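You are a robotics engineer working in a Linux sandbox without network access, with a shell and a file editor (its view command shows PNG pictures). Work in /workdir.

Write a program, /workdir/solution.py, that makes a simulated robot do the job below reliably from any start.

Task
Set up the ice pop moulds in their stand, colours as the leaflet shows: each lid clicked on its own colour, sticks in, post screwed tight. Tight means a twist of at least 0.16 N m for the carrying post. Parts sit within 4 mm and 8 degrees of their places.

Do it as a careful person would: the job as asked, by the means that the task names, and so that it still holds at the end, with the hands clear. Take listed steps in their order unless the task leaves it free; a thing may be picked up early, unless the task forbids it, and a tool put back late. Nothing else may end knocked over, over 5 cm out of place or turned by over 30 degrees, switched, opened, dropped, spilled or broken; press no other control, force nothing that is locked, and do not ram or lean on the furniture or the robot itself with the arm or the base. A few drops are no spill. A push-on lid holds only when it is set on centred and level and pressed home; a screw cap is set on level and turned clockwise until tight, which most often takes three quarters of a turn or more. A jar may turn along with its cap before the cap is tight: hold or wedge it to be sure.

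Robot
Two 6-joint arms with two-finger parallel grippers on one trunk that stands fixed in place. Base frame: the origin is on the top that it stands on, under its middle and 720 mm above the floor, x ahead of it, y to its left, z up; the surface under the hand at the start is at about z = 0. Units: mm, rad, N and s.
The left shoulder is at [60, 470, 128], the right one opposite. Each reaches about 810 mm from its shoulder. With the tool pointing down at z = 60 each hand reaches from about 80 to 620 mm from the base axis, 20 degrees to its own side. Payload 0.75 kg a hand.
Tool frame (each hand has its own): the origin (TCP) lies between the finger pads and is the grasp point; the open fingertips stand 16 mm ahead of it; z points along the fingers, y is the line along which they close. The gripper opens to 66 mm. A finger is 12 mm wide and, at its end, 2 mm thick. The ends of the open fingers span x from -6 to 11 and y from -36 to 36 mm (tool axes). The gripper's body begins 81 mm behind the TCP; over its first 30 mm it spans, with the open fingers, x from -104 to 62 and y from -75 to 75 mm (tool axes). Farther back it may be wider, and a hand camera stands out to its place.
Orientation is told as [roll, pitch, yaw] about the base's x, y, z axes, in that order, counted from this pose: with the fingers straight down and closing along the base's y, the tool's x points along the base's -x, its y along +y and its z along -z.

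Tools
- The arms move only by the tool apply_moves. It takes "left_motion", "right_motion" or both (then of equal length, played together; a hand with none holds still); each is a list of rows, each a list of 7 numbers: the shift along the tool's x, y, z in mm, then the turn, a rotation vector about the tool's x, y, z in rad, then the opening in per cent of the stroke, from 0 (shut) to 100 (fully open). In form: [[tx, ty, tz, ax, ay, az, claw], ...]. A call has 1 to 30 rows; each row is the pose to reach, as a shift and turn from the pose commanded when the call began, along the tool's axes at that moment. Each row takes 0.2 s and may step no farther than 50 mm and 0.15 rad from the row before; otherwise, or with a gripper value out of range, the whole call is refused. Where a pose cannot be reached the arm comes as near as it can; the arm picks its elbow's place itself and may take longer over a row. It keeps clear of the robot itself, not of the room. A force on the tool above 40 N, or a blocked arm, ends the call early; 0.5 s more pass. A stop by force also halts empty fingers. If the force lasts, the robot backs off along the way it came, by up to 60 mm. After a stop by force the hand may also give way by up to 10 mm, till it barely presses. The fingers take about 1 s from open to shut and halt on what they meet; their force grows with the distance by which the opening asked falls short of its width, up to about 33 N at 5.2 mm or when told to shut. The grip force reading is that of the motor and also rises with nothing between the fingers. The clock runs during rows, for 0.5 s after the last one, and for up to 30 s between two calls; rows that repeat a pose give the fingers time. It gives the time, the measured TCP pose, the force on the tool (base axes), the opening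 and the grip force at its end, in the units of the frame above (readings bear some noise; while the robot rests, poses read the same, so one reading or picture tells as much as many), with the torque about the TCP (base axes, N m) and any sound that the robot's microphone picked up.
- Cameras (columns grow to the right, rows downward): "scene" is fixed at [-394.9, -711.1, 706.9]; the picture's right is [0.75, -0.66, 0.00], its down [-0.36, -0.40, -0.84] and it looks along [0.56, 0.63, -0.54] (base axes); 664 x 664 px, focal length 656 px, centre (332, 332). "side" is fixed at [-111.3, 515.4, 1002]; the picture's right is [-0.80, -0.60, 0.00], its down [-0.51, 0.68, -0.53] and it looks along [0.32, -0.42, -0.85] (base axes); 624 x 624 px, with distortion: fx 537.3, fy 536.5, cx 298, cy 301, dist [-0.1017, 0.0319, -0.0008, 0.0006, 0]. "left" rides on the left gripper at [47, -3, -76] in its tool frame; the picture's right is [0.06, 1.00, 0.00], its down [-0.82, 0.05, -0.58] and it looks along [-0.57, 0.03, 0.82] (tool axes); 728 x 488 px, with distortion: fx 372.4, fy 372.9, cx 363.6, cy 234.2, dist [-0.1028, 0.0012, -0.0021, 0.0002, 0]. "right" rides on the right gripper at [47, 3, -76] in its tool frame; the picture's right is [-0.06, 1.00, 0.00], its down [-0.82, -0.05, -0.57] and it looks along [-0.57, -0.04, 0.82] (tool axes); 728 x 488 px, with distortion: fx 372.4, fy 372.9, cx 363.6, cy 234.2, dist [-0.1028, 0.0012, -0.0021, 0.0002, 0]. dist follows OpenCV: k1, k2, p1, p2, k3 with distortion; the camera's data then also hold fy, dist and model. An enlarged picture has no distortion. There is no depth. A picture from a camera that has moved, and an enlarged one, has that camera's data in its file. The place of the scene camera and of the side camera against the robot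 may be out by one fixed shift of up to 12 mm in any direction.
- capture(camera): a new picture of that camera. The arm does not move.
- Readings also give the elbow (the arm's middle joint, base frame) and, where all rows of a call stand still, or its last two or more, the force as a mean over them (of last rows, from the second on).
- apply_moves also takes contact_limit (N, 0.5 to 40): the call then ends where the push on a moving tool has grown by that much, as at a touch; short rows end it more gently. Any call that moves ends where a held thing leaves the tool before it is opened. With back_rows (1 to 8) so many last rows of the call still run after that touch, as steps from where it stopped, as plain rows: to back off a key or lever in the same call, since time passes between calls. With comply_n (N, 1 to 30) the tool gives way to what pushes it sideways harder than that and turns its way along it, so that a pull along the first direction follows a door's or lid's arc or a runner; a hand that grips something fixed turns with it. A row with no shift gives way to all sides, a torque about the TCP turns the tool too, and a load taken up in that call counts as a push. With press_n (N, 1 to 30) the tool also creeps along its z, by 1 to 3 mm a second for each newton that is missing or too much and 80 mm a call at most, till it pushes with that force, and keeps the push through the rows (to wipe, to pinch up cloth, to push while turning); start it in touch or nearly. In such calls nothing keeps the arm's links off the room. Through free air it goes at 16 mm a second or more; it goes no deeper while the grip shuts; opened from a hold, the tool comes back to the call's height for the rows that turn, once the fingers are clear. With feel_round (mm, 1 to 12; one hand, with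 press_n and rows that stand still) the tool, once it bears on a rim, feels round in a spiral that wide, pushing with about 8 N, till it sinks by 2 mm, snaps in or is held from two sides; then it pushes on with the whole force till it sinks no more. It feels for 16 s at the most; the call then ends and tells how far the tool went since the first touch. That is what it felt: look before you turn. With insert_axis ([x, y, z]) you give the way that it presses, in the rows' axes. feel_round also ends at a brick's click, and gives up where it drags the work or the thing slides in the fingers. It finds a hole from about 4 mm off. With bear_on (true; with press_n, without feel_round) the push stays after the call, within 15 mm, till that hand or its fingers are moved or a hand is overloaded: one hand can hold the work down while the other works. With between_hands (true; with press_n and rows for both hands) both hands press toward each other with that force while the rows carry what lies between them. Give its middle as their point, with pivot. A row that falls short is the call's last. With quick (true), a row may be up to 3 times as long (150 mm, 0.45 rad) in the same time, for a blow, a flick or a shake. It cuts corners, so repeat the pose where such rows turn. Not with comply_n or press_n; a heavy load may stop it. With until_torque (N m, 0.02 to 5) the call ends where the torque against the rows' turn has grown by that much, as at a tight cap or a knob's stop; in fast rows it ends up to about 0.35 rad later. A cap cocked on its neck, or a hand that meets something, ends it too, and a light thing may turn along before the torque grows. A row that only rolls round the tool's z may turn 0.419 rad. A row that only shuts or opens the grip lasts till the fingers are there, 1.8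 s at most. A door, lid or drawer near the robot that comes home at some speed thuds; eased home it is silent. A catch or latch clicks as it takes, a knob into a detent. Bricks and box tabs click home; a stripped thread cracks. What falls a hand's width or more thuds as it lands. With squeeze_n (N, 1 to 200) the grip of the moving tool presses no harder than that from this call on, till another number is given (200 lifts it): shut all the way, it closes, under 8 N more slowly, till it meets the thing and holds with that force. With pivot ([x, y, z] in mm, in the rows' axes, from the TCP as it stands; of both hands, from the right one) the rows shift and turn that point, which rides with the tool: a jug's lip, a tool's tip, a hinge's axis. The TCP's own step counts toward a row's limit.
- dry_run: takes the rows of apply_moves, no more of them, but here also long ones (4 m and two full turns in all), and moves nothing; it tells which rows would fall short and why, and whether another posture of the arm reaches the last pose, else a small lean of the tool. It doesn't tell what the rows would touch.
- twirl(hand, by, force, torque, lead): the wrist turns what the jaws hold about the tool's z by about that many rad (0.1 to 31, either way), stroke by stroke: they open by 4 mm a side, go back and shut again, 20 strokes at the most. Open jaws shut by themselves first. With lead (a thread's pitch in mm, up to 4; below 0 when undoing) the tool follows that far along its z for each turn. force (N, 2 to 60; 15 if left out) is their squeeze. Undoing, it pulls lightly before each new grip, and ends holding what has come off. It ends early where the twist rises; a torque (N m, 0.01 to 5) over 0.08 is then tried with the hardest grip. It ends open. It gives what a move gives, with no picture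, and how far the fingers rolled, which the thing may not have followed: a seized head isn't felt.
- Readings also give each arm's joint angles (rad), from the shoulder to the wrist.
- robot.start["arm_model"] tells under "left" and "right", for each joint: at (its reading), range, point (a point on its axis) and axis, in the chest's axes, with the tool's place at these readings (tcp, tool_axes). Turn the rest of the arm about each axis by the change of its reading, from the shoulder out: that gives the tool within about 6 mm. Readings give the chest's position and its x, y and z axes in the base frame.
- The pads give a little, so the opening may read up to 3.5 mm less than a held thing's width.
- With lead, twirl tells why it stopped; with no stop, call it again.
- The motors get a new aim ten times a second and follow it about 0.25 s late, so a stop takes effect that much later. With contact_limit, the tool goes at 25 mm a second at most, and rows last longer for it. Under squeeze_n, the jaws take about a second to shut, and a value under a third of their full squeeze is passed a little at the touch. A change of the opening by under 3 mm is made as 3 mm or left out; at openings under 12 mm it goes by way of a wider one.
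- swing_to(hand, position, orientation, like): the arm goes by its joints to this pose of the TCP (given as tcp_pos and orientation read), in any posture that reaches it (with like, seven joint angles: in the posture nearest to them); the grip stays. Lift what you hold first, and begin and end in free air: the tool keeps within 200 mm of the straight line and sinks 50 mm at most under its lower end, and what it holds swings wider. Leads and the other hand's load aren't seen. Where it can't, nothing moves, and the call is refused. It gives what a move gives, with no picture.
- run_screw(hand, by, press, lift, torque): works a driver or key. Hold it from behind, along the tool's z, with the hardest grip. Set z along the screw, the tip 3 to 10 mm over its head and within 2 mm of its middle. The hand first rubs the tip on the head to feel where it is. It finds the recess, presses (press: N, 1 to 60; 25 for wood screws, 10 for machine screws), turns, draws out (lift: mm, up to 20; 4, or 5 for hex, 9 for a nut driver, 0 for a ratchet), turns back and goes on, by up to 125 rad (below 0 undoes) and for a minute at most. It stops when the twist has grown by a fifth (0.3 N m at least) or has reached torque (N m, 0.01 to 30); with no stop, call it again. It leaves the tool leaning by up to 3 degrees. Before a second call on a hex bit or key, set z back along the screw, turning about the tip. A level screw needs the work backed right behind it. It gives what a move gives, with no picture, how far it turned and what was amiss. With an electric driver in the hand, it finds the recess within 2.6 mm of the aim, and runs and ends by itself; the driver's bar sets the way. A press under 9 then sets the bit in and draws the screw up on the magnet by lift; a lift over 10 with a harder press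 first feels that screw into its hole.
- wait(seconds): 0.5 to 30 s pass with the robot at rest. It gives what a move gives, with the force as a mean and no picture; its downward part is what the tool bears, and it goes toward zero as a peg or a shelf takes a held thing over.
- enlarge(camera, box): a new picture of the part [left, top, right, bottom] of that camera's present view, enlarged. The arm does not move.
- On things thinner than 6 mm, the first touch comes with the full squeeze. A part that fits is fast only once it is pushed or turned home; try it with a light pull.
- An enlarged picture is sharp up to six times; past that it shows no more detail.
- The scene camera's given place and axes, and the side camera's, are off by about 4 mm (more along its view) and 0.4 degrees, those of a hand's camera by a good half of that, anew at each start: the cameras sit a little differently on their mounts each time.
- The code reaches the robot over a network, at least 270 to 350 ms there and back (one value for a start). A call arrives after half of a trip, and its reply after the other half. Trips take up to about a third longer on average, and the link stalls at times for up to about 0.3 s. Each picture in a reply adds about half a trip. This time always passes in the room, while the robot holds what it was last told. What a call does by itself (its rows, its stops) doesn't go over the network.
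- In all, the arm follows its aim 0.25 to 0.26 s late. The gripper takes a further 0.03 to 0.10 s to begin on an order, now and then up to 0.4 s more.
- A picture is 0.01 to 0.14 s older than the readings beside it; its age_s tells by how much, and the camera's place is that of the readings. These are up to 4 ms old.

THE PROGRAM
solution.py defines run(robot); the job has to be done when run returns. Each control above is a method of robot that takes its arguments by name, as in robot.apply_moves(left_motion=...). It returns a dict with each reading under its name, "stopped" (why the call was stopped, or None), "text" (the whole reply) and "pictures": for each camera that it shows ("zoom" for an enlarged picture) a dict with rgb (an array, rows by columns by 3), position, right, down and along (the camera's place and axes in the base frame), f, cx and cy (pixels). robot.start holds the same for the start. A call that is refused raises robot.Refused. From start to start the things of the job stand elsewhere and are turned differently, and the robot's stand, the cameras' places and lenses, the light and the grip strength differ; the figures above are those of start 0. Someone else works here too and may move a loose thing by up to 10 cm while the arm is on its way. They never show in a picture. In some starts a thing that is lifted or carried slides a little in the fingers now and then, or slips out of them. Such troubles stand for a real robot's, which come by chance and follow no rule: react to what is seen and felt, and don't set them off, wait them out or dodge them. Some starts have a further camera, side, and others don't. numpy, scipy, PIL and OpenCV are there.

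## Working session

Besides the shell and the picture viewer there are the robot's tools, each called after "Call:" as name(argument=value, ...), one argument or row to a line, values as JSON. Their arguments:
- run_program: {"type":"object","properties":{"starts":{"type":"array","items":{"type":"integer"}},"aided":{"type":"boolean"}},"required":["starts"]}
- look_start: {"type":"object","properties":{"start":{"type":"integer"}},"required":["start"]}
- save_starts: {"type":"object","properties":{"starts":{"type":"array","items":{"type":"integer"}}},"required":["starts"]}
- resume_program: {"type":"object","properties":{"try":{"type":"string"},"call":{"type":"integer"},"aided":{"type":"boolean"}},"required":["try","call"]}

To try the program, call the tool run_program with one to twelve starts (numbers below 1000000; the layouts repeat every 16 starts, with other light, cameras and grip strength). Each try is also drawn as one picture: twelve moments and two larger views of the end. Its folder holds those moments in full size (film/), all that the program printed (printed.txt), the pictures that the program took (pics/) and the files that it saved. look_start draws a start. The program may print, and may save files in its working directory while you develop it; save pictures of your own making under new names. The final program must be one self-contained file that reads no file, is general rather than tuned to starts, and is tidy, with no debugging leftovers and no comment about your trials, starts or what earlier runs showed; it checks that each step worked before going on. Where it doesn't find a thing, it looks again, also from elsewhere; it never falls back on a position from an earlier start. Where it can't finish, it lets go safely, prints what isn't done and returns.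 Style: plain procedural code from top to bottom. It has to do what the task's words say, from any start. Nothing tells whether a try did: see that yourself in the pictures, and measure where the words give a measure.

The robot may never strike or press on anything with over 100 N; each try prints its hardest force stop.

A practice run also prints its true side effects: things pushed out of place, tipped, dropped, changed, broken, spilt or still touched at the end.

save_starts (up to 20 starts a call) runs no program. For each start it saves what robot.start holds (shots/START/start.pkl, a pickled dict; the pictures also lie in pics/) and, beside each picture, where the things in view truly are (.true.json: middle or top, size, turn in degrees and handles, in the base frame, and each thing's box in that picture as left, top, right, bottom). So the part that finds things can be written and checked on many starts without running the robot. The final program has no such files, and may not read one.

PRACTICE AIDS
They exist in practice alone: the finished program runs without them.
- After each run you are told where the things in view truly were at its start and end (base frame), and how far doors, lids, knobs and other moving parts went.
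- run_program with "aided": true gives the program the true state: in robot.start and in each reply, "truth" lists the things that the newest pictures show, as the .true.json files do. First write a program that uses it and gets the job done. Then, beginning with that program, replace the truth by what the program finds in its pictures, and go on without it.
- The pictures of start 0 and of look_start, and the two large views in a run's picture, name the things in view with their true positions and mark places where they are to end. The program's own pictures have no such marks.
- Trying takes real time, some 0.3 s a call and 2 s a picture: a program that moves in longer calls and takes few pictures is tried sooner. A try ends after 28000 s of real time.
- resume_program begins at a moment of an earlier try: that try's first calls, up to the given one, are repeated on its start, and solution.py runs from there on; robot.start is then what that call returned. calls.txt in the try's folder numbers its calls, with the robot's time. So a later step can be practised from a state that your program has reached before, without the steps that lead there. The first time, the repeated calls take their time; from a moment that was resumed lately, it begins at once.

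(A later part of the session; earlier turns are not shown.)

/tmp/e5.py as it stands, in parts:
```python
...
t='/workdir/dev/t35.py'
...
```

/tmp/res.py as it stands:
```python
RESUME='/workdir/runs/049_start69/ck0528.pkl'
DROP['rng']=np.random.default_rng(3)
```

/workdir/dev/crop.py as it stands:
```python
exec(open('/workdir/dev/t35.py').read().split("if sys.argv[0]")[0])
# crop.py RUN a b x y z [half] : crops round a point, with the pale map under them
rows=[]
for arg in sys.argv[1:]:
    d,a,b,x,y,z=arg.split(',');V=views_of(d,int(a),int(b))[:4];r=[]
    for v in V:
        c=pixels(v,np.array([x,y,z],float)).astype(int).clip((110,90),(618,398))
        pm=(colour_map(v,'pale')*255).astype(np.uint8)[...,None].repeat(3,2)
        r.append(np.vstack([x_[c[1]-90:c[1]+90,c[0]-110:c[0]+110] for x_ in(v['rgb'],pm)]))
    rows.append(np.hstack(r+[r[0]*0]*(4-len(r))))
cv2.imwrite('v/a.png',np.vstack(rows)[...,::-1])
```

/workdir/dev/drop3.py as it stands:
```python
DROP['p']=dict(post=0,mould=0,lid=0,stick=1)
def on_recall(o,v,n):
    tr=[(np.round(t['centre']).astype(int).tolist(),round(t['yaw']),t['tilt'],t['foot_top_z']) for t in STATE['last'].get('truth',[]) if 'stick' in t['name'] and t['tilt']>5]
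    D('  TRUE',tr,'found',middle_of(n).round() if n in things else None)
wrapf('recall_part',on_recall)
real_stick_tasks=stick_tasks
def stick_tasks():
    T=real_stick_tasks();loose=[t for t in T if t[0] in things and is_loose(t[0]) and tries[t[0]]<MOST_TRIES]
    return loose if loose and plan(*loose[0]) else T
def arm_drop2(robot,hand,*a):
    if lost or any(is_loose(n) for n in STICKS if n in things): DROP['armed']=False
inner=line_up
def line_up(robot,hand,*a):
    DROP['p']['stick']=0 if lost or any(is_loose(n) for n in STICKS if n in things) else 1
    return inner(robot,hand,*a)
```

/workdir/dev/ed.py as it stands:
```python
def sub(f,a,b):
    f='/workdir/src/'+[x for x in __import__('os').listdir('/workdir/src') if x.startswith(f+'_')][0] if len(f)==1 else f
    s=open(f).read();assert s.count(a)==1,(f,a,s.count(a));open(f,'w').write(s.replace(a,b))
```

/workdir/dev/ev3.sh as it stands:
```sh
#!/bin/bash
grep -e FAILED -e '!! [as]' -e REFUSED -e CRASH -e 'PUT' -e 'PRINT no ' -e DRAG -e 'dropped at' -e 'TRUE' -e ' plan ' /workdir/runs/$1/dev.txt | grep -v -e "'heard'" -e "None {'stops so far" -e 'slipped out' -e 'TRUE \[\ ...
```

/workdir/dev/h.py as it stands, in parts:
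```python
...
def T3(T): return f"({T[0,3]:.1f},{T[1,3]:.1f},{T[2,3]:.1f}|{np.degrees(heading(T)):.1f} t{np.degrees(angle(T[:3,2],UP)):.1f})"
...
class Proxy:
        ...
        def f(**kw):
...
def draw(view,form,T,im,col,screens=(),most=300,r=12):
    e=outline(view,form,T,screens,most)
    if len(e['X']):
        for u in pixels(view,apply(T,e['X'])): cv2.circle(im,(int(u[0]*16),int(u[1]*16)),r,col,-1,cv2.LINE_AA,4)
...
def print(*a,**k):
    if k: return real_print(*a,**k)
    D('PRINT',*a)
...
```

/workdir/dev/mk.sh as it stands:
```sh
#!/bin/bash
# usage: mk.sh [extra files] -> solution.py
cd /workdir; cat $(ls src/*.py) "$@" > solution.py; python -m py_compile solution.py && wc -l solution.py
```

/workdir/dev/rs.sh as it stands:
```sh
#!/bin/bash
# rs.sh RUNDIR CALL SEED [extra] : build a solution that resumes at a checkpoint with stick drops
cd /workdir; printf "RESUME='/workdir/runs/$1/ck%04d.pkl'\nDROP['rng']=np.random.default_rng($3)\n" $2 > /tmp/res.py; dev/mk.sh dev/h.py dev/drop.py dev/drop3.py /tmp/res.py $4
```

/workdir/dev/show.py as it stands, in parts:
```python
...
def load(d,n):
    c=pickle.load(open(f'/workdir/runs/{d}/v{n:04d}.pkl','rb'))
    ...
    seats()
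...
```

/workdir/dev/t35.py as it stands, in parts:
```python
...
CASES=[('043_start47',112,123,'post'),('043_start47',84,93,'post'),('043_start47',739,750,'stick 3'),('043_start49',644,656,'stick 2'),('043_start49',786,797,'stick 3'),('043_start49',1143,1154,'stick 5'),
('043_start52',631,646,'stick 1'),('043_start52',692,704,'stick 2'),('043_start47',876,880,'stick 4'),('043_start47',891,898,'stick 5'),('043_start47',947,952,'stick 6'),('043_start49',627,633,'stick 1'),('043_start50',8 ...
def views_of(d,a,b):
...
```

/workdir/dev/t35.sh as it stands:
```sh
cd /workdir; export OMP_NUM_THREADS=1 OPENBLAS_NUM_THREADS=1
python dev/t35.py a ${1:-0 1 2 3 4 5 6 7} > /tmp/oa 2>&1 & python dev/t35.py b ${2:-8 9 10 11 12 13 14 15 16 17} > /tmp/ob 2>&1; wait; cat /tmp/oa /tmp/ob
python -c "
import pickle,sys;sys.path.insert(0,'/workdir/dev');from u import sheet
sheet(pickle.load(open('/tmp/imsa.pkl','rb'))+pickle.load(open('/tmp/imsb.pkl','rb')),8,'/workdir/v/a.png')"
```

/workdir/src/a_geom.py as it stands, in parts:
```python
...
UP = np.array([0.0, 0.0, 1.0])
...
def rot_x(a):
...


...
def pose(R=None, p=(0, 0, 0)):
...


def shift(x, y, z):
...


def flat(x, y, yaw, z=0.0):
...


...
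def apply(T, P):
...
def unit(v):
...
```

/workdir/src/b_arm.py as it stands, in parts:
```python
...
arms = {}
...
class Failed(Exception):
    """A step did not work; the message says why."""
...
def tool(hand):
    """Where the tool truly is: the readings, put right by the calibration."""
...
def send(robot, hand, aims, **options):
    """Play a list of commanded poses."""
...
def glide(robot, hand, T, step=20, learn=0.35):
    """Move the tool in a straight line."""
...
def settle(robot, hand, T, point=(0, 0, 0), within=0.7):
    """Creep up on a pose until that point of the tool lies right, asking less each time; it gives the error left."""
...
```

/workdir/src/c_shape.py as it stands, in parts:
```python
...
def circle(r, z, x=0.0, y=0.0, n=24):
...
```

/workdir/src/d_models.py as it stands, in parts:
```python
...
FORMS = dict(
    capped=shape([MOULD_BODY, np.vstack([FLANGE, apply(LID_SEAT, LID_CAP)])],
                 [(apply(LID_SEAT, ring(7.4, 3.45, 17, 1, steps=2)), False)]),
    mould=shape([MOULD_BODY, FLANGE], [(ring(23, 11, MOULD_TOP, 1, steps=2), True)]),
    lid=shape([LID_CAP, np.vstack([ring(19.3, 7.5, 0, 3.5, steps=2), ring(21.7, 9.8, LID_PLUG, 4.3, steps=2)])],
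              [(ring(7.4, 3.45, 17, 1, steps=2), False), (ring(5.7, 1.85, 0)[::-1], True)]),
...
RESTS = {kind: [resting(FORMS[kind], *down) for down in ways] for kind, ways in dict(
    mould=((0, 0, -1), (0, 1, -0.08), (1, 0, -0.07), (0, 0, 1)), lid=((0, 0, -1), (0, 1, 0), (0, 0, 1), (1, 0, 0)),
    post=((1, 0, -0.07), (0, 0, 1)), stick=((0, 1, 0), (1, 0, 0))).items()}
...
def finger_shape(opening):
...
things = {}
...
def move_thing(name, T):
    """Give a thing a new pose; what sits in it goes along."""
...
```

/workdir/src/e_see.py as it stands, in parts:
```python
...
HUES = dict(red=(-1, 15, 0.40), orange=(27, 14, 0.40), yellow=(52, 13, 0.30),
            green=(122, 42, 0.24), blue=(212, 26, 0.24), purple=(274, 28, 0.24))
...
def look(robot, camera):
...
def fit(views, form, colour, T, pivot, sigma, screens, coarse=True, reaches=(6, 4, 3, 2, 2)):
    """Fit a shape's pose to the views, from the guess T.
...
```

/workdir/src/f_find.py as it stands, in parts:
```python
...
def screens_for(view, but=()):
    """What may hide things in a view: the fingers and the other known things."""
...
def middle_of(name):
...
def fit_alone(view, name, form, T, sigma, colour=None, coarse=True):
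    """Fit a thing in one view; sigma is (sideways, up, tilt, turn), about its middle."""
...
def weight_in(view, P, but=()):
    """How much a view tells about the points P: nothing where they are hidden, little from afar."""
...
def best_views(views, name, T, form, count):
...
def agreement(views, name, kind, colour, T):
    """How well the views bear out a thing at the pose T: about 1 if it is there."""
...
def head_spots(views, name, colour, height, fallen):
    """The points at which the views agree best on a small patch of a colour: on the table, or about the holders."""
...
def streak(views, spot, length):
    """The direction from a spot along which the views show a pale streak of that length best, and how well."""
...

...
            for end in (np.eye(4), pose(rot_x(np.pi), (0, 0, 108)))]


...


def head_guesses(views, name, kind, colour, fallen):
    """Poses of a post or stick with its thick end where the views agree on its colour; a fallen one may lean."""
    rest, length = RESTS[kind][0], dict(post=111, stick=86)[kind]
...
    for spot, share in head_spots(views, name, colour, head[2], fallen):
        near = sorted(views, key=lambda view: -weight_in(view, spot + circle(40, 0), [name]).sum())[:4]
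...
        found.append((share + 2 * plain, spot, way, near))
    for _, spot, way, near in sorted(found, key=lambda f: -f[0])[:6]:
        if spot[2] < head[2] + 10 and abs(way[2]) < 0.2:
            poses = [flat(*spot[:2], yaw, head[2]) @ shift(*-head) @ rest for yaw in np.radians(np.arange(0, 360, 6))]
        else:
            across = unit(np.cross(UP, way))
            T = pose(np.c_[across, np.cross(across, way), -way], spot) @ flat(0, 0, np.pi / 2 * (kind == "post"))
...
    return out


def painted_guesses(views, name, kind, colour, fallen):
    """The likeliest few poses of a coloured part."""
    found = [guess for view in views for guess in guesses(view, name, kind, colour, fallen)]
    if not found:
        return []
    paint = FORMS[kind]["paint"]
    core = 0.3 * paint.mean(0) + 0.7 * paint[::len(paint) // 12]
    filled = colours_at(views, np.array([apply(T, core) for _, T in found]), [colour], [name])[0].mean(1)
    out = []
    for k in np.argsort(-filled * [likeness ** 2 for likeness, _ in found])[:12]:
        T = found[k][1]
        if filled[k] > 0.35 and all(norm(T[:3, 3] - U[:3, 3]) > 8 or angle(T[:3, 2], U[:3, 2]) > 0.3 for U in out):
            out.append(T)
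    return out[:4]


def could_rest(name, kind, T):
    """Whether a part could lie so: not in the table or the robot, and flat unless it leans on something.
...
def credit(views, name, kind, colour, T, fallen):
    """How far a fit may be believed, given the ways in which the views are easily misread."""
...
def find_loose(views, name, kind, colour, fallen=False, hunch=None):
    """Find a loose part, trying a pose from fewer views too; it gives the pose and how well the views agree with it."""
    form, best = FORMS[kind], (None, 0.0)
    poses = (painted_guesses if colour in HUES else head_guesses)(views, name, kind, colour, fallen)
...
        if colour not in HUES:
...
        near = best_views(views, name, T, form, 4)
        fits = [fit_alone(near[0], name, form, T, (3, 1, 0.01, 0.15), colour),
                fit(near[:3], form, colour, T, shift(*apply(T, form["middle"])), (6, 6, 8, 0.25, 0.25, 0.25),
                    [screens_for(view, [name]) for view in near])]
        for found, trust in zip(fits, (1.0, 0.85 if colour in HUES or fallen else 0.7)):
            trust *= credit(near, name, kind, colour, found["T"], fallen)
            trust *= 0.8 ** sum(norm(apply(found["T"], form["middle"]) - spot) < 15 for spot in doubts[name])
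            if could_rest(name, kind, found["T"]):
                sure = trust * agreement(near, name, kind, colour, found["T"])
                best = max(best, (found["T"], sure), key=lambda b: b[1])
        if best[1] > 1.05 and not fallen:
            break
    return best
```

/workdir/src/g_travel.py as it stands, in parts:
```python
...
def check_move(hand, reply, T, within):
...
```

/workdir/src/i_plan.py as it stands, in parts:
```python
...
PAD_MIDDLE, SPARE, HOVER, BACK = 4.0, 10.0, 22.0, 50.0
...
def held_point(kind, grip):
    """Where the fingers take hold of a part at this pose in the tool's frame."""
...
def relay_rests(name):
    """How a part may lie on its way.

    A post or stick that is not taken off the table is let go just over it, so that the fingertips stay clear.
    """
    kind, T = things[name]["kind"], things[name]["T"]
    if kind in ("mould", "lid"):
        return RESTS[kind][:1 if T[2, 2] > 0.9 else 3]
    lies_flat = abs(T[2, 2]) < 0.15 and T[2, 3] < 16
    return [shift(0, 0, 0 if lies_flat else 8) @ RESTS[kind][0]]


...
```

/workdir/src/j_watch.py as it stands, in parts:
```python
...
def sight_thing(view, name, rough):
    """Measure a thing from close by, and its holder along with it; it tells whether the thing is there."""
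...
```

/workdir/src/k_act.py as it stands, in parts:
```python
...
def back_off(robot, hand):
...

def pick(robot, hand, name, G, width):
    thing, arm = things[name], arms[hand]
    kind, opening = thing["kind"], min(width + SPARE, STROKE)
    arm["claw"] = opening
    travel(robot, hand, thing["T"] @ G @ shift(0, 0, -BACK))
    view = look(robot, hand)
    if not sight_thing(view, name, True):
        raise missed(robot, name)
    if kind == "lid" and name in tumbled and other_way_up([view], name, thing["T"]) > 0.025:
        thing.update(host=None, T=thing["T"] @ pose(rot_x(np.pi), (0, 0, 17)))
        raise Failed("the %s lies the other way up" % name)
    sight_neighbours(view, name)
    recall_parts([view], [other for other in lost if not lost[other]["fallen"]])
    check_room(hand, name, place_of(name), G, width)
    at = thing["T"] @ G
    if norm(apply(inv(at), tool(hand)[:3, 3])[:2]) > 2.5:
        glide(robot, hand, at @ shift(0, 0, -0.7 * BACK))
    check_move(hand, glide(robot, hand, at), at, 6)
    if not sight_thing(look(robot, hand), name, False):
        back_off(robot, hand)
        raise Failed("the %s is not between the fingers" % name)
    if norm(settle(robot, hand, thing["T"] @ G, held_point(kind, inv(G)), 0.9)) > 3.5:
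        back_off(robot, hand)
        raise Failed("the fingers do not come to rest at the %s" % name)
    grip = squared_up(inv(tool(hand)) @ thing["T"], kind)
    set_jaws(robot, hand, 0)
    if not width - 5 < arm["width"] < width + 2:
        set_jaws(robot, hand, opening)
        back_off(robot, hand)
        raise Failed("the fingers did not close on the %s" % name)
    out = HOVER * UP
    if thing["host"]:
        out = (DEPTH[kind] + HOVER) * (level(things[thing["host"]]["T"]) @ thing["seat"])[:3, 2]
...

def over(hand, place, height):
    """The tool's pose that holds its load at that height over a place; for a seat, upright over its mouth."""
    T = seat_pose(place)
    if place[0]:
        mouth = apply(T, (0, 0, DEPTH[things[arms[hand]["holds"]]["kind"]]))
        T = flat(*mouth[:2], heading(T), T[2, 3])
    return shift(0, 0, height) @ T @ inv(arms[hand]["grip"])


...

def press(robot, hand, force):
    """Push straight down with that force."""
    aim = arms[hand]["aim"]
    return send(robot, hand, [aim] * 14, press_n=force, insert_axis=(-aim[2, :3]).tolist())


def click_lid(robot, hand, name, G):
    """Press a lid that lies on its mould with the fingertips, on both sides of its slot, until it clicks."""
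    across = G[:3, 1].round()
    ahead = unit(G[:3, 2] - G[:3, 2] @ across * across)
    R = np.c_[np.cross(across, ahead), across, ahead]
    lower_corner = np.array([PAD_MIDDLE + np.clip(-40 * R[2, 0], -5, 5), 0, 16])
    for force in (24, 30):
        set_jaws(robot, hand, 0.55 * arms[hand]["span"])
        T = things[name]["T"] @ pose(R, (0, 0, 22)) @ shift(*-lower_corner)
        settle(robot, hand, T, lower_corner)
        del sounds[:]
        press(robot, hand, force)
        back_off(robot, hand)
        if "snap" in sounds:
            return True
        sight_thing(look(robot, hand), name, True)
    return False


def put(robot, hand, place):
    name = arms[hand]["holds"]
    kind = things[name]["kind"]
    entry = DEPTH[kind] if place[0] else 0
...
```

View /workdir/v/a.png

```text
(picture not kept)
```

```bash
cd /workdir; cat > /tmp/e6.py <<'E'
exec(open('dev/ed.py').read())
s=open('src/f_find.py').read()
a=s.index('def head_guesses');b=s.index('def painted_guesses')
s=s[:a]+'''def along_axis(T):
    """Poses of a post or stick along the axis of T, either way round."""
    return [T @ shift(0, 0, slide) @ end for slide in range(-44, 45, 4)
            for end in (np.eye(4), pose(rot_x(np.pi), (0, 0, 108)))]


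def likeliest(views, name, kind, colour, poses):
    """The pose, of these, that the views bear out best; a stick may be rolled about its axis."""
    score = functools.partial(agreement, views, name, kind, colour)
    rolls = [flat(0, 0, k * np.pi / 6) for k in range(6 if kind == "stick" else 1)]
    best = max((T @ roll for T in poses for roll in rolls[::3]), key=score)
    return max((best @ roll for roll in rolls), key=score)


def head_guesses(views, name, kind, colour, fallen):
    """Poses of a post or stick with its thick end where the views agree on its colour; a fallen one may lean."""
    rest, length = RESTS[kind][0], dict(post=111, stick=86)[kind]
    head, found, out = apply(rest, (0, 0, length)), [], []
    for spot, share in head_spots(views, name, colour, head[2], fallen):
        near = sorted(views, key=lambda view: -weight_in(view, spot + circle(40, 0), [name]).sum())[:4]
        way, plain = streak(near, spot, length) if fallen else (np.zeros(3), 0)
        found.append((share + 2 * plain, spot, way, near))
    for _, spot, way, near in sorted(found, key=lambda f: -f[0])[:6]:
        if spot[2] < head[2] + 10 and abs(way[2]) < 0.2:
            poses = [flat(*spot[:2], yaw, head[2]) @ shift(*-head) @ rest for yaw in np.radians(np.arange(0, 360, 6))]
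        else:
            across = unit(np.cross(UP, way))
            T = pose(np.c_[across, np.cross(across, way), -way], spot) @ flat(0, 0, np.pi / 2 * (kind == "post"))
            poses = along_axis(T @ shift(0, 0, -length))
        out.append(likeliest(near[:3], name, kind, colour, poses))
    return out


'''+s[b:]
open('src/f_find.py','w').write(s)
sub('f','''    for T in poses + ([] if hunch is None else [hunch]):
''','''    if hunch is not None:
        poses.append(hunch)
        if colour not in HUES:
            poses.append(likeliest(best_views(views, name, hunch, form, 3), name, kind, colour, along_axis(hunch)))
    for T in poses:
''')
E
python /tmp/e6.py; bash dev/t35.sh "0 1 2 3 4 5 6 7 8 9 10 11 12" "13 14 15 16 17 18 19 20 21 22 23 24 25" | sed -e 's/\([0-9]\)\.[0-9]\([,|) ]\)/\1\2/g' -e 's/([^)]*) |/|/g' -e 's/stick/s/' | cut -c1-100
```

```text
0 47 post 2: 0.45 | 3: 0.60 | 4: 0.68 (223,-20,88|-21 t133)
1 47 post 2: 1.06 (49,72,8|61 t86)
2 47 s 3 2: 0.63 | 3: 0.96 | 4: 0.95 (267,-227,65|0 t90)
3 49 s 2 2: 0.93 | 3: 1.11 | 4: 1.11 (272,-214,48|-78 t116)
4 49 s 3 2: 0.81 | 3: 0.82 | 4: 0.83 (333,103,132|69 t134)
5 49 s 5 2: 0.92 | 3: 0.73 | 4: 0.80 (280,167,112|50 t95)
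6 52 s 1 2: 0.81 | 3: 0.84 | 4: 1.08 (213,-16,76|93 t135)
7 52 s 2 2: 0.81 | 3: 0.98 (213,-16,75|82 t136)
8 47 s 4 2: 0.99 (415,-198,5|-6 t90)
9 47 s 5 2: 1.04 | 3: 1.04 (267,-227,66|-179 t90)
10 47 s 6 2: 0.62 (452,-497,4|-77 t90)
11 49 s 1 2: 1.08 (355,-246,3|-15 t90)
12 50 post 2: 1.07 (324,-74,7|-44 t86)
13 52 post 2: 1.11 (473,-49,8|-42 t86)
14 52 s 4 2: 0.99 (210,-16,75|85 t134)
15 52 s 5 2: 0.83 (28,45,3|-89 t90)
16 47 s 1 2: 0.39 | 3: 0.50 | 4: 0.57 (496,-54,16|-34 t74)
17 50 s 1 2: 0.46 | 3: 0.46 | 4: 0.44 (293,-52,42|96 t70)
18 69 s 3 2: 0.58 | 3: 1.09 | 4: 0.95 (186,-280,73|86 t125)
19 69 s 3 2: 0.85 | 3: 1.07 | 4: 1.00 (158,-235,53|-128 t89)
20 60 s 1 2: 0.96 | 3: 1.04 | 4: 0.92 (262,71,67|8 t90)
21 60 s 9 2: 0.37 | 3: 0.51 | 4: 0.50 (181,-181,125|84 t139)
22 62 s 9 2: 0.81 | 3: 0.97 (209,201,52|125 t119)
23 62 s 9 2: 0.55 | 3: 0.46 (194,-48,102|88 t96)
24 70 s 3 2: 0.99 (200,-251,40|-28 t70)
25 70 s 4 2: 0.98 (280,-75,67|2 t94)
```

```bash
cd /workdir; dev/rs.sh 049_start69 528 3
```

```text
2648 solution.py
```

Call:
resume_program(
  try="049_start69",
  call=528,
  aided=true,
)

```text
start 69: the program ran to its end; ended at 2798 s after 488 calls; force stops 0; side effects: none; picture: runs/055_start69/film.png
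truly, at the start (base frame, mm): red mould middle [71.0, 87.0, 44.0], turned -82.0 degrees; pop stick middle [232.0, -235.0, 61.0], turned -90.0 degrees; orange mould middle [547.0, 235.0, 44.0], turned -146.0 degrees; pop stick middle [232.0, -280.0, 61.0], turned -90.0 degrees; yellow mould middle [427.0, 32.0, 44.0], turned -85.0 degrees; pop stick middle [232.0, -325.0, 61.0], turned -90.0 degrees; green mould middle [404.0, 137.0, 44.0], turned 19.0 degrees; pop stick middle [188.0, -235.0, 61.0], turned -90.0 degrees; blue mould middle [434.0, 256.0, 44.0], turned -160.0 degrees; pop stick middle [188.0, -280.0, 61.0], turned -90.0 degrees; purple mould middle [443.0, 386.0, 44.0], turned -13.0 degrees; pop stick middle [188.0, -325.0, 61.0], turned -90.0 degrees; red lid middle [71.0, -90.0, 9.0], turned -104.0 degrees; orange lid middle [73.0, -288.0, 9.0], turned 106.0 degrees; yellow lid middle [317.0, -322.0, 9.0], turned -30.0 degrees; green lid middle [417.0, -143.0, 9.0], turned 153.0 degrees
truly, at the end (base frame, mm): red mould middle [315.0, 105.0, 52.0], turned 90.0 degrees; pop stick middle [315.0, 106.0, 94.0], turned -89.0 degrees; orange mould middle [315.0, 21.0, 52.0], turned 90.0 degrees; pop stick middle [315.0, 21.0, 94.0], turned 87.0 degrees; yellow mould middle [316.0, -65.0, 52.0], turned -90.0 degrees; pop stick middle [316.0, -65.0, 94.0], turned 91.0 degrees; green mould middle [235.0, 105.0, 52.0], turned 90.0 degrees; pop stick middle [235.0, -65.0, 94.0], turned 91.0 degrees; blue mould middle [235.0, 20.0, 52.0], turned 90.0 degrees; pop stick middle [235.0, 105.0, 94.0], turned 90.0 degrees; purple mould middle [235.0, -64.0, 52.0], turned -90.0 degrees; pop stick middle [235.0, 20.0, 94.0], turned -90.0 degrees; red lid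 middle [315.0, 105.0, 98.0], turned 90.0 degrees; orange lid middle [315.0, 21.0, 98.0], turned 89.0 degrees; yellow lid middle [316.0, -65.0, 98.0], turned -90.0 degrees; green lid middle [235.0, 105.0, 98.0], turned 90.0 degrees
done
```

```bash
cd /workdir; dev/ev3.sh $(ls runs | tail -1) | head -60
```

```text
528 plan s1 (183,-235,7|-90 t0) 3 right x10 blue
542 dropped at [222,22,228]
552 TRUE [([177,-38,4],-166,90,[0,8])] found None
555 TRUE [([177,-38,4],-166,90,[0,8])] found [186. -79.   4.]
555 plan s2 (230,-236,10|-90 t0) 3 right x10 blue
576 plan s2 (232,18,41|-90 t2) 0 left x-5 red
602 plan s3 (186,-281,7|-90 t0) 3 right x-10 blue
625 plan s3 (235,17,40|-90 t1) 0 left x0 green
648 plan s4 (227,-280,8|-90 t0) 3 right x-10 blue
669 plan s4 (235,16,40|-90 t1) 1 left x5 orange
696 plan s5 (183,-326,7|-90 t0) 1 right x10 blue
722 plan s6 (228,-325,9|-90 t0) 0 right y0 yellow
745 DRAG s1 (173,-26,4|13 t90) ('right',array([ 0 ,-0.  ,-06]),array([-55., 23.,  0.]))
748 drag the s1 is not where it was
753 TRUE [([177,-38,4],-166,90,[0,8])] found None
797 find_again the s1 cannot be found
802 TRUE [([177,-38,4],-166,90,[0,8])] found None
849 find_again the s1 cannot be found
873 TRUE [([177,-38,4],-166,90,[0,8])] found [173. -39.   3.]
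873 DRAG s1 (186,-91,3|14 t90) ('left',array([ 01, 01,-06]),array([-55.,-23.,  0.]))
897 TRUE [([134,-64,4],-165,90,[0,8])] found None
943 find_again the s1 cannot be found
950 TRUE [([134,-64,4],-165,90,[0,8])] found [132. -64.   3.]
950 plan s1 (145,-116,3|15 t90) 19 left x90 None (137,43,3|30 t90)
973 plan s1 (136,45,3|30 t90) 8 left x45 purple
```

```bash
cd /workdir; python dev/crop.py 055_start69,749,762,177,-38,4 055_start69,892,906,134,-64,4; cat > dev/t45.py <<'E'
exec(open('/workdir/dev/t35.py').read().split("if sys.argv[0]")[0])
for d,a,b,p in (('055_start69',749,762,(177,-38,4)),('055_start69',892,906,(134,-64,4))):
    V=views_of(d,a,b)[:4];name='stick 1';things.pop(name,None)
    S=head_spots(V,name,'pale',4,True)
    print(len(V),[(k,s.round().tolist(),round(w,2)) for k,(s,w) in enumerate(S) if norm(s-p)<60],round(S[0][1],2))
    T=None
    for n in range(2,len(V)+1):
        T,sure=find_loose(V[:n],name,'stick','pale',True,T);print(n,round(sure,2),T is not None and T3(T))
E
python dev/t45.py | sed 's/np.float64//g'
```

```text
4 [(0, [168.0, -6.0, 4.0], (0.67)), (3, [180.0, -72.0, 4.0], (0.44))] 0.67
2 0.33 (333.4,-103.5,63.4|-88.5 t85.1)
3 0.32 (302.5,-109.8,36.1|96.3 t70.0)
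4 0.33 (303.0,-108.9,34.7|-94.0 t70.0)
4 [(0, [120.0, -30.0, 4.0], (0.67)), (4, [138.0, -96.0, 4.0], (0.44)), (25, [156.0, -78.0, 58.0], (0.18))] 0.67
2 0.29 (295.3,-119.1,3.9|98.7 t90.0)
3 0.41 (218.1,-159.8,109.9|9.2 t164.9)
4 0.38 (140.7,-165.7,41.2|88.2 t88.6)
```

View /workdir/v/a.png

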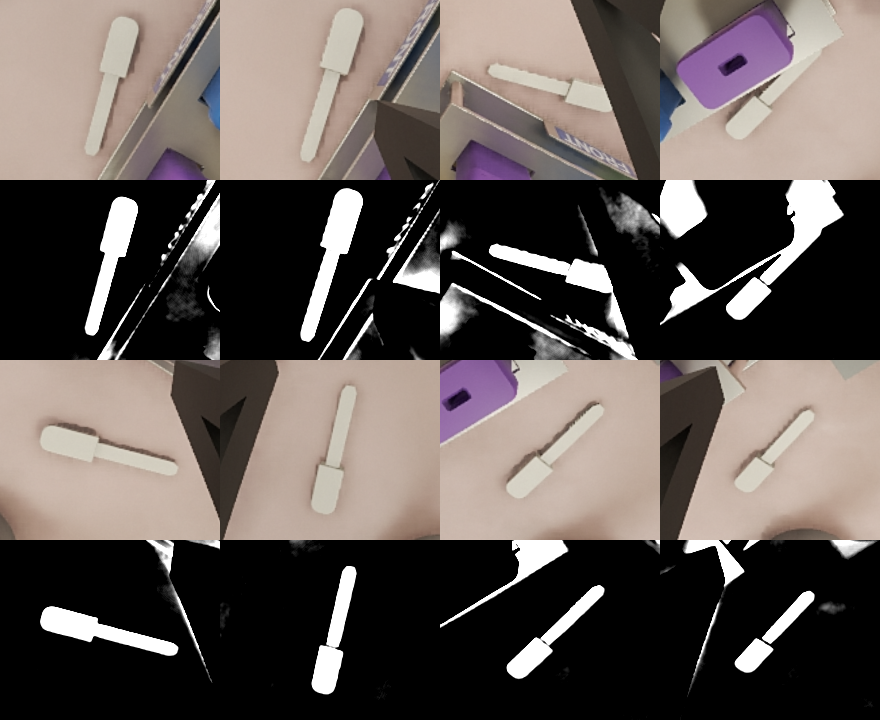

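```bash
cd /workdir; cat > dev/t45.py <<'E'
exec(open('/workdir/dev/t35.py').read().split("if sys.argv[0]")[0])
for d,a,b,p in (('055_start69',892,906,(134,-64,4)),):
    V=views_of(d,a,b)[:3];name='stick 1';things.pop(name,None);form=FORMS['stick']
    for s,w in head_spots(V,name,'pale',4,True)[:3]: print(s,round(w,2),streak(V,s,86))
    for T in head_guesses(V,name,'stick','pale',True):
        if norm(apply(T,form['middle'])-p)>60: continue
        print('guess',T3(T),T[2,:3],agreement(V,name,'stick','pale',T))
        for f in (fit_alone(V[0],name,form,T,(3,1,.01,.15),'pale'),fit(V,form,'pale',T,shift(*apply(T,form['middle'])),(6,6,8,.25,.25,.25),[screens_for(v,[name]) for v in V])):
            U=f['T'];print('  ',T3(U),U[2,:3],round(f['quality'],2),could_rest(name,'stick',U),apply(U,form['corners'])[:,2].min().round(1),agreement(V,name,'stick','pale',U).round(2),credit(V,name,'stick','pale',U,True))
print([r[2,:3] for r in RESTS['stick']])
E
python dev/t45.py | sed 's/np.float64//g'
```

```text
[120. -30.   4.] 0.66 (array([ 0.26, -0.97,  0.  ]), (0.8292763118519504))
[ 222. -108.   76.] 0.61 (array([-0.41,  0.49, -0.77]), (0.32539497887176805))
[ 234. -174.   49.] 0.46 (array([-0.37,  0.21,  0.91]), (0.4287208006074611))
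guess (146.6,-111.8,3.9|18.0 t90.0) [-0.5  -0.87  0.  ] 0.9024737
   (145.7,-116.6,2.8|15.1 t90.1) [-0.5  -0.87 -0.  ] 0.85 False -5.6 1.07 1.0
   (144.7,-116.4,1.7|15.1 t89.7) [-0.3  -0.95  0.01] 0.86 False -4.6 1.1 1.0
guess (111.4,-14.2,3.9|-72.0 t90.0) [-1. -0.  0.] 0.5975878
   (124.9,-10.2,3.6|137.4 t90.0) [-1. -0. -0.] 0.39 False -6.3 0.67 1.0
   (124.9,-12.1,7.6|127.3 t95.4) [-0.99 -0.05 -0.09] 0.37 False -11.6 0.69 1.0
[array([ 0., -1.,  0.]), array([-1.,  0.,  0.])]
```

```bash
cd /workdir; cat > /tmp/e7.py <<'E'
exec(open('dev/ed.py').read())
sub('f','''    """The pose, of these, that the views bear out best; a stick may be rolled about its axis."""
    score = functools.partial(agreement, views, name, kind, colour)
    rolls = [flat(0, 0, k * np.pi / 6) for k in range(6 if kind == "stick" else 1)]
    best = max((T @ roll for T in poses for roll in rolls[::3]), key=score)
    return max((best @ roll for roll in rolls), key=score)
''','''    """The pose, of these, that the views bear out best; a stick may also be on its edge."""
    if kind == "stick":
        poses = poses + [T @ flat(0, 0, np.pi / 2) for T in poses]
    return max(poses, key=lambda T: agreement(views, name, kind, colour, T))
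''')
sub('/workdir/dev/t35.py',"('053_start70',644,650,'stick 4')]","('053_start70',644,650,'stick 4'),('055_start69',543,556,'stick 1'),('055_start69',749,762,'stick 1'),('055_start69',892,906,'stick 1')]")
E
python /tmp/e7.py; bash dev/t35.sh "0 2 3 4 5 6 7 8 9 10 11 26" "14 15 18 19 20 22 24 25 27 28" | sed -e 's/\([0-9]\)\.[0-9]\([,|) ]\)/\1\2/g' -e 's/([^)]*) |/|/g' -e 's/stick/s/' | cut -c1-100
```

```text
0 47 post 2: 0.45 | 3: 0.60 | 4: 0.68 (223,-20,88|-21 t133)
2 47 s 3 2: 0.63 | 3: 0.96 | 4: 0.95 (267,-227,65|0 t90)
3 49 s 2 2: 0.93 | 3: 1.11 | 4: 1.11 (272,-214,48|-78 t116)
4 49 s 3 2: 0.86 | 3: 0.82 | 4: 0.79 (332,103,133|91 t134)
5 49 s 5 2: 0.93 | 3: 0.72 | 4: 0.77 (280,166,116|-133 t100)
6 52 s 1 2: 0.81 | 3: 0.79 | 4: 1.03 (214,-16,76|-108 t135)
7 52 s 2 2: 0.81 | 3: 0.96 (213,-16,75|-98 t136)
8 47 s 4 2: 0.99 (415,-198,5|-6 t90)
9 47 s 5 2: 0.57 | 3: 0.92 (144,-549,5|-63 t88)
10 47 s 6 2: 0.62 (452,-497,4|-77 t90)
11 49 s 1 2: 1.08 (355,-246,3|-15 t90)
26 69 s 1 2: 1.10 | 3: 1.06 (186,-90,3|14 t90)
14 52 s 4 2: 0.96 (210,-16,74|-95 t134)
15 52 s 5 2: 0.83 (28,45,3|-89 t90)
18 69 s 3 2: 0.58 | 3: 1.09 | 4: 0.95 (186,-280,73|86 t125)
19 69 s 3 2: 0.85 | 3: 1.07 | 4: 1.00 (158,-235,53|-128 t89)
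20 60 s 1 2: 0.96 | 3: 1.04 | 4: 0.92 (262,71,67|8 t90)
22 62 s 9 2: 0.81 | 3: 0.92 (210,205,56|-77 t122)
24 70 s 3 2: 0.95 (200,-250,39|162 t70)
25 70 s 4 2: 0.95 (280,-75,66|179 t94)
27 69 s 1 2: 1.14 | 3: 1.11 | 4: 1.12 (187,-89,4|14 t90)
28 69 s 1 2: 1.08 | 3: 1.07 | 4: 1.07 (145,-116,3|15 t90)
```

```bash
cd /workdir; cp -r src src_bak_1520; dev/rs.sh 049_start69 528 4
```

```text
2647 solution.py
```

Call:
resume_program(
  try="049_start69",
  call=528,
  aided=true,
)

```text
start 69: the program ran to its end; ended at 2727 s after 497 calls; force stops 4, the hardest at 48 N; side effects: none; picture: runs/056_start69/film.png
truly, at the start (base frame, mm): red mould middle [71.0, 87.0, 44.0], turned -82.0 degrees; pop stick middle [232.0, -235.0, 61.0], turned -90.0 degrees; orange mould middle [547.0, 235.0, 44.0], turned -146.0 degrees; pop stick middle [232.0, -280.0, 61.0], turned -90.0 degrees; yellow mould middle [427.0, 32.0, 44.0], turned -85.0 degrees; pop stick middle [232.0, -325.0, 61.0], turned -90.0 degrees; green mould middle [404.0, 137.0, 44.0], turned 19.0 degrees; pop stick middle [188.0, -235.0, 61.0], turned -90.0 degrees; blue mould middle [434.0, 256.0, 44.0], turned -160.0 degrees; pop stick middle [188.0, -280.0, 61.0], turned -90.0 degrees; purple mould middle [443.0, 386.0, 44.0], turned -13.0 degrees; pop stick middle [188.0, -325.0, 61.0], turned -90.0 degrees; red lid middle [71.0, -90.0, 9.0], turned -104.0 degrees; orange lid middle [73.0, -288.0, 9.0], turned 106.0 degrees; yellow lid middle [317.0, -322.0, 9.0], turned -30.0 degrees; green lid middle [417.0, -143.0, 9.0], turned 153.0 degrees
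truly, at the end (base frame, mm): red mould middle [316.0, 105.0, 52.0], turned 90.0 degrees; pop stick middle [235.0, 105.0, 94.0], turned 91.0 degrees; orange mould middle [315.0, 21.0, 52.0], turned 90.0 degrees; pop stick middle [314.0, -64.0, 94.0], turned 88.0 degrees; yellow mould middle [315.0, -65.0, 52.0], turned -90.0 degrees; pop stick middle [236.0, -65.0, 94.0], turned 90.0 degrees; green mould middle [235.0, 105.0, 52.0], turned 91.0 degrees; pop stick middle [316.0, 105.0, 94.0], turned -90.0 degrees; blue mould middle [235.0, 20.0, 52.0], turned 90.0 degrees; pop stick middle [236.0, 20.0, 94.0], turned 91.0 degrees; purple mould middle [236.0, -65.0, 52.0], turned -90.0 degrees; pop stick middle [315.0, 21.0, 94.0], turned 89.0 degrees; red lid middle [316.0, 105.0, 98.0], turned 90.0 degrees; orange lid middle [315.0, 21.0, 98.0], turned 89.0 degrees; yellow lid middle [315.0, -65.0, 98.0], turned -90.0 degrees; green lid middle [235.0, 105.0, 98.0], turned 91.0 degrees
done
```

```bash
cd /workdir; dev/ev3.sh $(ls runs | tail -1) | grep -v 't[012]) [0-9] [a-z]* [xy]' | head -50
```

```text
538 dropped at [218,-24,255]
545 TRUE [([170,-60,4],-15,90,[0,8])] found [166. -62.   3.]
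545 plan s1 (152,-114,3|-14 t90) 24 right x-110 None (83,143,3|-30 t90)
566 plan s1 (84,146,5|-30 t91) 8 left x57 red
583 pick the fingers do not come to rest at the s1
583 plan s1 (87,150,3|-30 t92) 9 left x70 red
589 !! apply_moves stopped in row 7 (left hand): the force on the tool passed its limit at 47 N (the readings 
590 pick the left hand did not get there (stopped in row 7 (left hand): the force on the tool passed its limit
590 plan s1 (84,145,2|-30 t90) 11 left x56 red
594 !! apply_moves stopped in row 8 (left hand): the force on the tool passed its limit at 40 N (the readings 
596 pick the left hand did not get there (stopped in row 8 (left hand): the force on the tool passed its limit
596 plan s1 (86,138,-0|-26 t91) 11 left x70 red
601 !! apply_moves stopped in row 8 (left hand): the force on the tool passed its limit at 46 N (the readings 
602 pick the left hand did not get there (stopped in row 8 (left hand): the force on the tool passed its limit
602 plan s1 (87,141,0|-25 t92) 9 left x57 red
606 !! apply_moves stopped in row 8 (left hand): the force on the tool passed its limit at 48 N (the readings 
607 pick the left hand did not get there (stopped in row 8 (left hand): the force on the tool passed its limit
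607 plan s1 (89,144,1|-26 t90) 12 left x56 red
645 dropped at [238,-46,257]
652 TRUE [([253,-73,107],-107,71,[85,129])] found None
654 TRUE [([253,-73,107],-107,71,[85,129])] found [249. -77. 105.]
654 plan s2 (297,-93,87|-108 t71) 5 left x57 green
690 dropped at [208,-157,271]
696 TRUE [([141,-153,4],138,90,[0,8])] found [ 137. -154.    3.]
696 plan s3 (100,-193,3|-42 t90) 22 right x-90 None (156,-93,3|120 t90)
715 plan s3 (156,-92,6|119 t90) 12 right x45 blue
734 line_up there is no room for that grip on the s3
754 dropped at [228,-277,267]
761 TRUE [] found [ 228. -282.   61.]
770 dropped at [224,-240,303]
778 TRUE [([279,-237,4],-166,90,[0,8])] found [ 275. -240.    4.]
801 plan s5 (288,-292,3|14 t90) 28 right x110 None (350,-414,3|0 t90)
824 plan s5 (349,-414,0|-0 t89) 13 right x45 purple
864 dropped at [278,118,332]
872 TRUE [([333,170,4],-118,90,[0,8])] found [330. 169.   4.]
967 DRAG s6 (377,142,3|61 t90) ('left',array([-01,-01,-06]),array([ 55.,-23.,  0.]))
985 TRUE [([373,139,4],-160,90,[0,8])] found [372. 140.   3.]
985 plan s6 (389,88,3|19 t90) 10 left x57 purple
```

```bash
cd /workdir; awk -F'[[ ]' '($2>=566 && $2<=616)' runs/056_start69/dev.txt | grep -v -e CHECK -e PRINT -e FAILED -e '\] pick'| sed -e 's/the force on the tool passed its limit//' | cut -c1-100 | head -34; python - <<'E'
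exec(open('/workdir/dev/t35.py').read().split("if sys.argv[0]")[0])
have=sorted(int(f[-8:-4]) for f in glob.glob('runs/056_start69/v*.pkl'));ims=[]
for n in [k for k in have if 566<k<=616]:
    v=load('056_start69',n);t=things['stick 1']
    print(n,'tool',v['tool'][:3,3].round(1),'z',v['tool'][:3,2].round(2),'tip z',apply(v['tool'],finger_shape(30)['corners'])[:,2].min().round(1),'stick z',t['T'][2,3].round(1))
    if len(ims)<4: ims.append(cv2.resize(draw(v,t['form'],t['T'],most=60,r=20),None,fx=.4,fy=.4,interpolation=cv2.INTER_AREA))
cv2.imwrite('v/a.png',np.hstack(ims)[...,::-1])
E
```

```text
[566 1410]     fit stick q1.00 n150 seen0.91 [ 1.3  3.  -0.9] [-1.1  0.7 -0.2]
[566 1410] plan stick 1 (84.1,146.4,5.1|-30.2 t91.3) 8.5 left x57 red lid (313.9,102.5,39.5|-90.3 t0
[573 1436]     fit stick q0.85 n103 seen0.90 [ 1.   0.1 -1.9] [ 0.2 -1.  -0. ]
[575 1440]     fit stick q0.76 n113 seen0.89 [ 2.2  3.6 -1.4] [-1.4  0.6 -0.1]
[582 1452]   settle [-0.4 -2.4  2.6] F [-0.4  0.9 17.4]
[583 1455] plan stick 1 (87.2,150.2,3.3|-30.3 t92.2) 9.3 left x70 red lid (313.9,102.5,39.5|-90.3 t0
[587 1467]     fit stick q0.90 n117 seen0.90 [-2.9 -4.5  1.3] [ 1.1 -1.3  0.1]
[589 1472]   !! apply_moves stopped in row 7 (left hand):  at 47 N (the readings are from after the 
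[590 1474] plan stick 1 (84.3,145.7,2.0|-30.3 t90.6) 11.5 left x56 red lid (313.9,102.5,39.5|-90.3 t
[592 1480]     fit stick q0.84 n98 seen0.90 [-2.6 -4.7 -5. ] [-1.5  0.   3.5]
[594 1486]   !! apply_moves stopped in row 8 (left hand):  at 40 N (the readings are from after the 
[596 1488] plan stick 1 (86.8,138.3,-0.8|-26.7 t91.9) 11.1 left x70 red lid (313.9,102.5,39.5|-90.3 
[600 1502]     fit stick q0.88 n131 seen0.91 [-1.5  4.5  0.6] [0.2 0.8 1.3]
[601 1505]   !! apply_moves stopped in row 8 (left hand):  at 46 N (the readings are from after the 
[602 1506] plan stick 1 (87.2,141.8,0.1|-25.4 t92.1) 9.9 left x57 red lid (313.9,102.5,39.5|-90.3 t0
[604 1513]     fit stick q0.84 n100 seen0.89 [3.  2.  4.2] [ 1.5 -0.9 -0.8]
[606 1518]   !! apply_moves stopped in row 8 (left hand):  at 48 N (the readings are from after the 
[607 1520] plan stick 1 (89.0,144.4,1.5|-26.2 t90.4) 12.3 left x56 red lid (313.9,102.5,39.5|-90.3 t
[609 1527]     fit stick q0.81 n89 seen0.81 [ 0.  -1.8 -0.9] [ 0.2  1.2 -0.4]
[612 1533]     fit stick q0.72 n81 seen0.65 [ 4.4 -0.7  1. ] [ 0.5 -0.2 -4. ]
[616 1541]   settle [-1.2 -1.2  1.2] F [-3.1  0.8  3.9]
573 tool [148.1 257.8  57.6] z [-0.29 -0.48 -0.83] tip z 38.6 stick z 5.1
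575 tool [136.8 233.4  17.4] z [-0.27 -0.48 -0.83] tip z -1.7 stick z 2.1
587 tool [144.  255.5  53.9] z [-0.18 -0.31 -0.93] tip z 35.2 stick z 3.3
592 tool [138.7 264.   53.7] z [-0.14 -0.55 -0.83] tip z 34.4 stick z 2.0
600 tool [140.7 239.5  52.9] z [-0.26 -0.28 -0.93] tip z 34.1 stick z -0.8
604 tool [142.1 258.8  50.8] z [-0.23 -0.53 -0.82] tip z 31.5 stick z 0.1
609 tool [137.9 263.3  56.2] z [-0.1  -0.56 -0.83] tip z 37.0 stick z 1.5
612 tool [136.  229.2  17.7] z [-0.11 -0.56 -0.82] tip z -1.2 stick z 1.3
```

View /workdir/v/a.png

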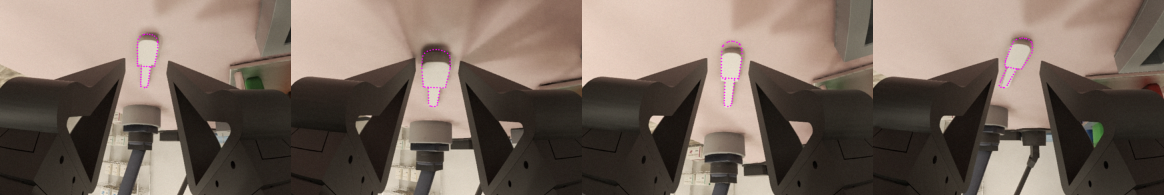

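```bash
cd /workdir; cat > /tmp/e8.py <<'E'
exec(open('dev/ed.py').read())
sub('i','''    A post or stick that is not taken off the table is let go just over it, so that the fingertips stay clear.
''','''    A post or stick is let go just over the table where the fingertips might otherwise meet it.
''')
sub('i','shift(0, 0, 0 if lies_flat else 8) @ RESTS','shift(0, 0, 4 * (kind == "stick") if lies_flat else 8) @ RESTS')
s=open('src/k_act.py').read()
a=s.index('def pick(');b=s.index('def over(')
s=s[:a]+'''def press(robot, hand, force):
    """Push straight down with that force."""
    aim = arms[hand]["aim"]
    return send(robot, hand, [aim] * 14, press_n=force, insert_axis=(-aim[2, :3]).tolist())


def reach_round(robot, hand, name, G):
    """Bring the open fingers round a part. A stick that lies flat is so thin that the table is felt for."""
    thing = things[name]
    feels = thing["kind"] == "stick" and abs(thing["T"][2, 1]) > 0.9 and middle_of(name)[2] < 14
    above = shift(0, 0, 7 * feels)
    at = above @ thing["T"] @ G
    if norm(apply(inv(at), tool(hand)[:3, 3])[:2]) > 2.5:
        glide(robot, hand, at @ shift(0, 0, -0.7 * BACK))
    check_move(hand, glide(robot, hand, at), at, 6)
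    if not sight_thing(look(robot, hand), name, False):
        back_off(robot, hand)
        raise Failed("the %s is not between the fingers" % name)
    at = thing["T"] @ G
    if norm(settle(robot, hand, above @ at, held_point(thing["kind"], inv(G)), 0.9)) > 3.5:
        back_off(robot, hand)
        raise Failed("the fingers do not come to rest at the %s" % name)
    if feels:
        press(robot, hand, 3)
        move_thing(name, shift(0, 0, tool(hand)[2, 3] - at[2, 3]) @ thing["T"])


'''+s[a:b]+s[b:].replace('''def press(robot, hand, force):
    """Push straight down with that force."""
    aim = arms[hand]["aim"]
    return send(robot, hand, [aim] * 14, press_n=force, insert_axis=(-aim[2, :3]).tolist())


''','')
open('src/k_act.py','w').write(s)
sub('k','''    at = thing["T"] @ G
    if norm(apply(inv(at), tool(hand)[:3, 3])[:2]) > 2.5:
        glide(robot, hand, at @ shift(0, 0, -0.7 * BACK))
    check_move(hand, glide(robot, hand, at), at, 6)
    if not sight_thing(look(robot, hand), name, False):
        back_off(robot, hand)
        raise Failed("the %s is not between the fingers" % name)
    if norm(settle(robot, hand, thing["T"] @ G, held_point(kind, inv(G)), 0.9)) > 3.5:
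        back_off(robot, hand)
        raise Failed("the fingers do not come to rest at the %s" % name)
''','''    reach_round(robot, hand, name, G)
''')
E
python /tmp/e8.py; dev/mk.sh; python dev/lint.py; dev/rs.sh 049_start69 528 5
```

```text
2504 solution.py
2659 solution.py
```

Call:
resume_program(
  try="049_start69",
  call=528,
  aided=true,
)

```text
start 69: the program ran to its end; ended at 2273 s after 349 calls; force stops 0; side effects: none; picture: runs/057_start69/film.png
truly, at the start (base frame, mm): red mould middle [71.0, 87.0, 44.0], turned -82.0 degrees; pop stick middle [232.0, -235.0, 61.0], turned -90.0 degrees; orange mould middle [547.0, 235.0, 44.0], turned -146.0 degrees; pop stick middle [232.0, -280.0, 61.0], turned -90.0 degrees; yellow mould middle [427.0, 32.0, 44.0], turned -85.0 degrees; pop stick middle [232.0, -325.0, 61.0], turned -90.0 degrees; green mould middle [404.0, 137.0, 44.0], turned 19.0 degrees; pop stick middle [188.0, -235.0, 61.0], turned -90.0 degrees; blue mould middle [434.0, 256.0, 44.0], turned -160.0 degrees; pop stick middle [188.0, -280.0, 61.0], turned -90.0 degrees; purple mould middle [443.0, 386.0, 44.0], turned -13.0 degrees; pop stick middle [188.0, -325.0, 61.0], turned -90.0 degrees; red lid middle [71.0, -90.0, 9.0], turned -104.0 degrees; orange lid middle [73.0, -288.0, 9.0], turned 106.0 degrees; yellow lid middle [317.0, -322.0, 9.0], turned -30.0 degrees; green lid middle [417.0, -143.0, 9.0], turned 153.0 degrees
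truly, at the end (base frame, mm): red mould middle [315.0, 105.0, 52.0], turned 90.0 degrees; pop stick middle [234.0, 104.0, 94.0], turned -90.0 degrees; orange mould middle [315.0, 21.0, 52.0], turned 90.0 degrees; pop stick middle [235.0, 20.0, 94.0], turned -90.0 degrees; yellow mould middle [316.0, -65.0, 52.0], turned -90.0 degrees; pop stick middle [236.0, -64.0, 94.0], turned 93.0 degrees; green mould middle [235.0, 104.0, 52.0], turned 90.0 degrees; pop stick middle [315.0, 104.0, 94.0], turned 89.0 degrees; blue mould middle [235.0, 20.0, 52.0], turned 90.0 degrees; pop stick middle [315.0, 21.0, 94.0], turned -91.0 degrees; purple mould middle [235.0, -64.0, 52.0], turned -90.0 degrees; pop stick middle [316.0, -64.0, 94.0], turned -88.0 degrees; red lid middle [315.0, 105.0, 98.0], turned 90.0 degrees; orange lid middle [315.0, 21.0, 98.0], turned 89.0 degrees; yellow lid middle [316.0, -65.0, 98.0], turned -90.0 degrees; green lid middle [235.0, 104.0, 98.0], turned 90.0 degrees
done
```

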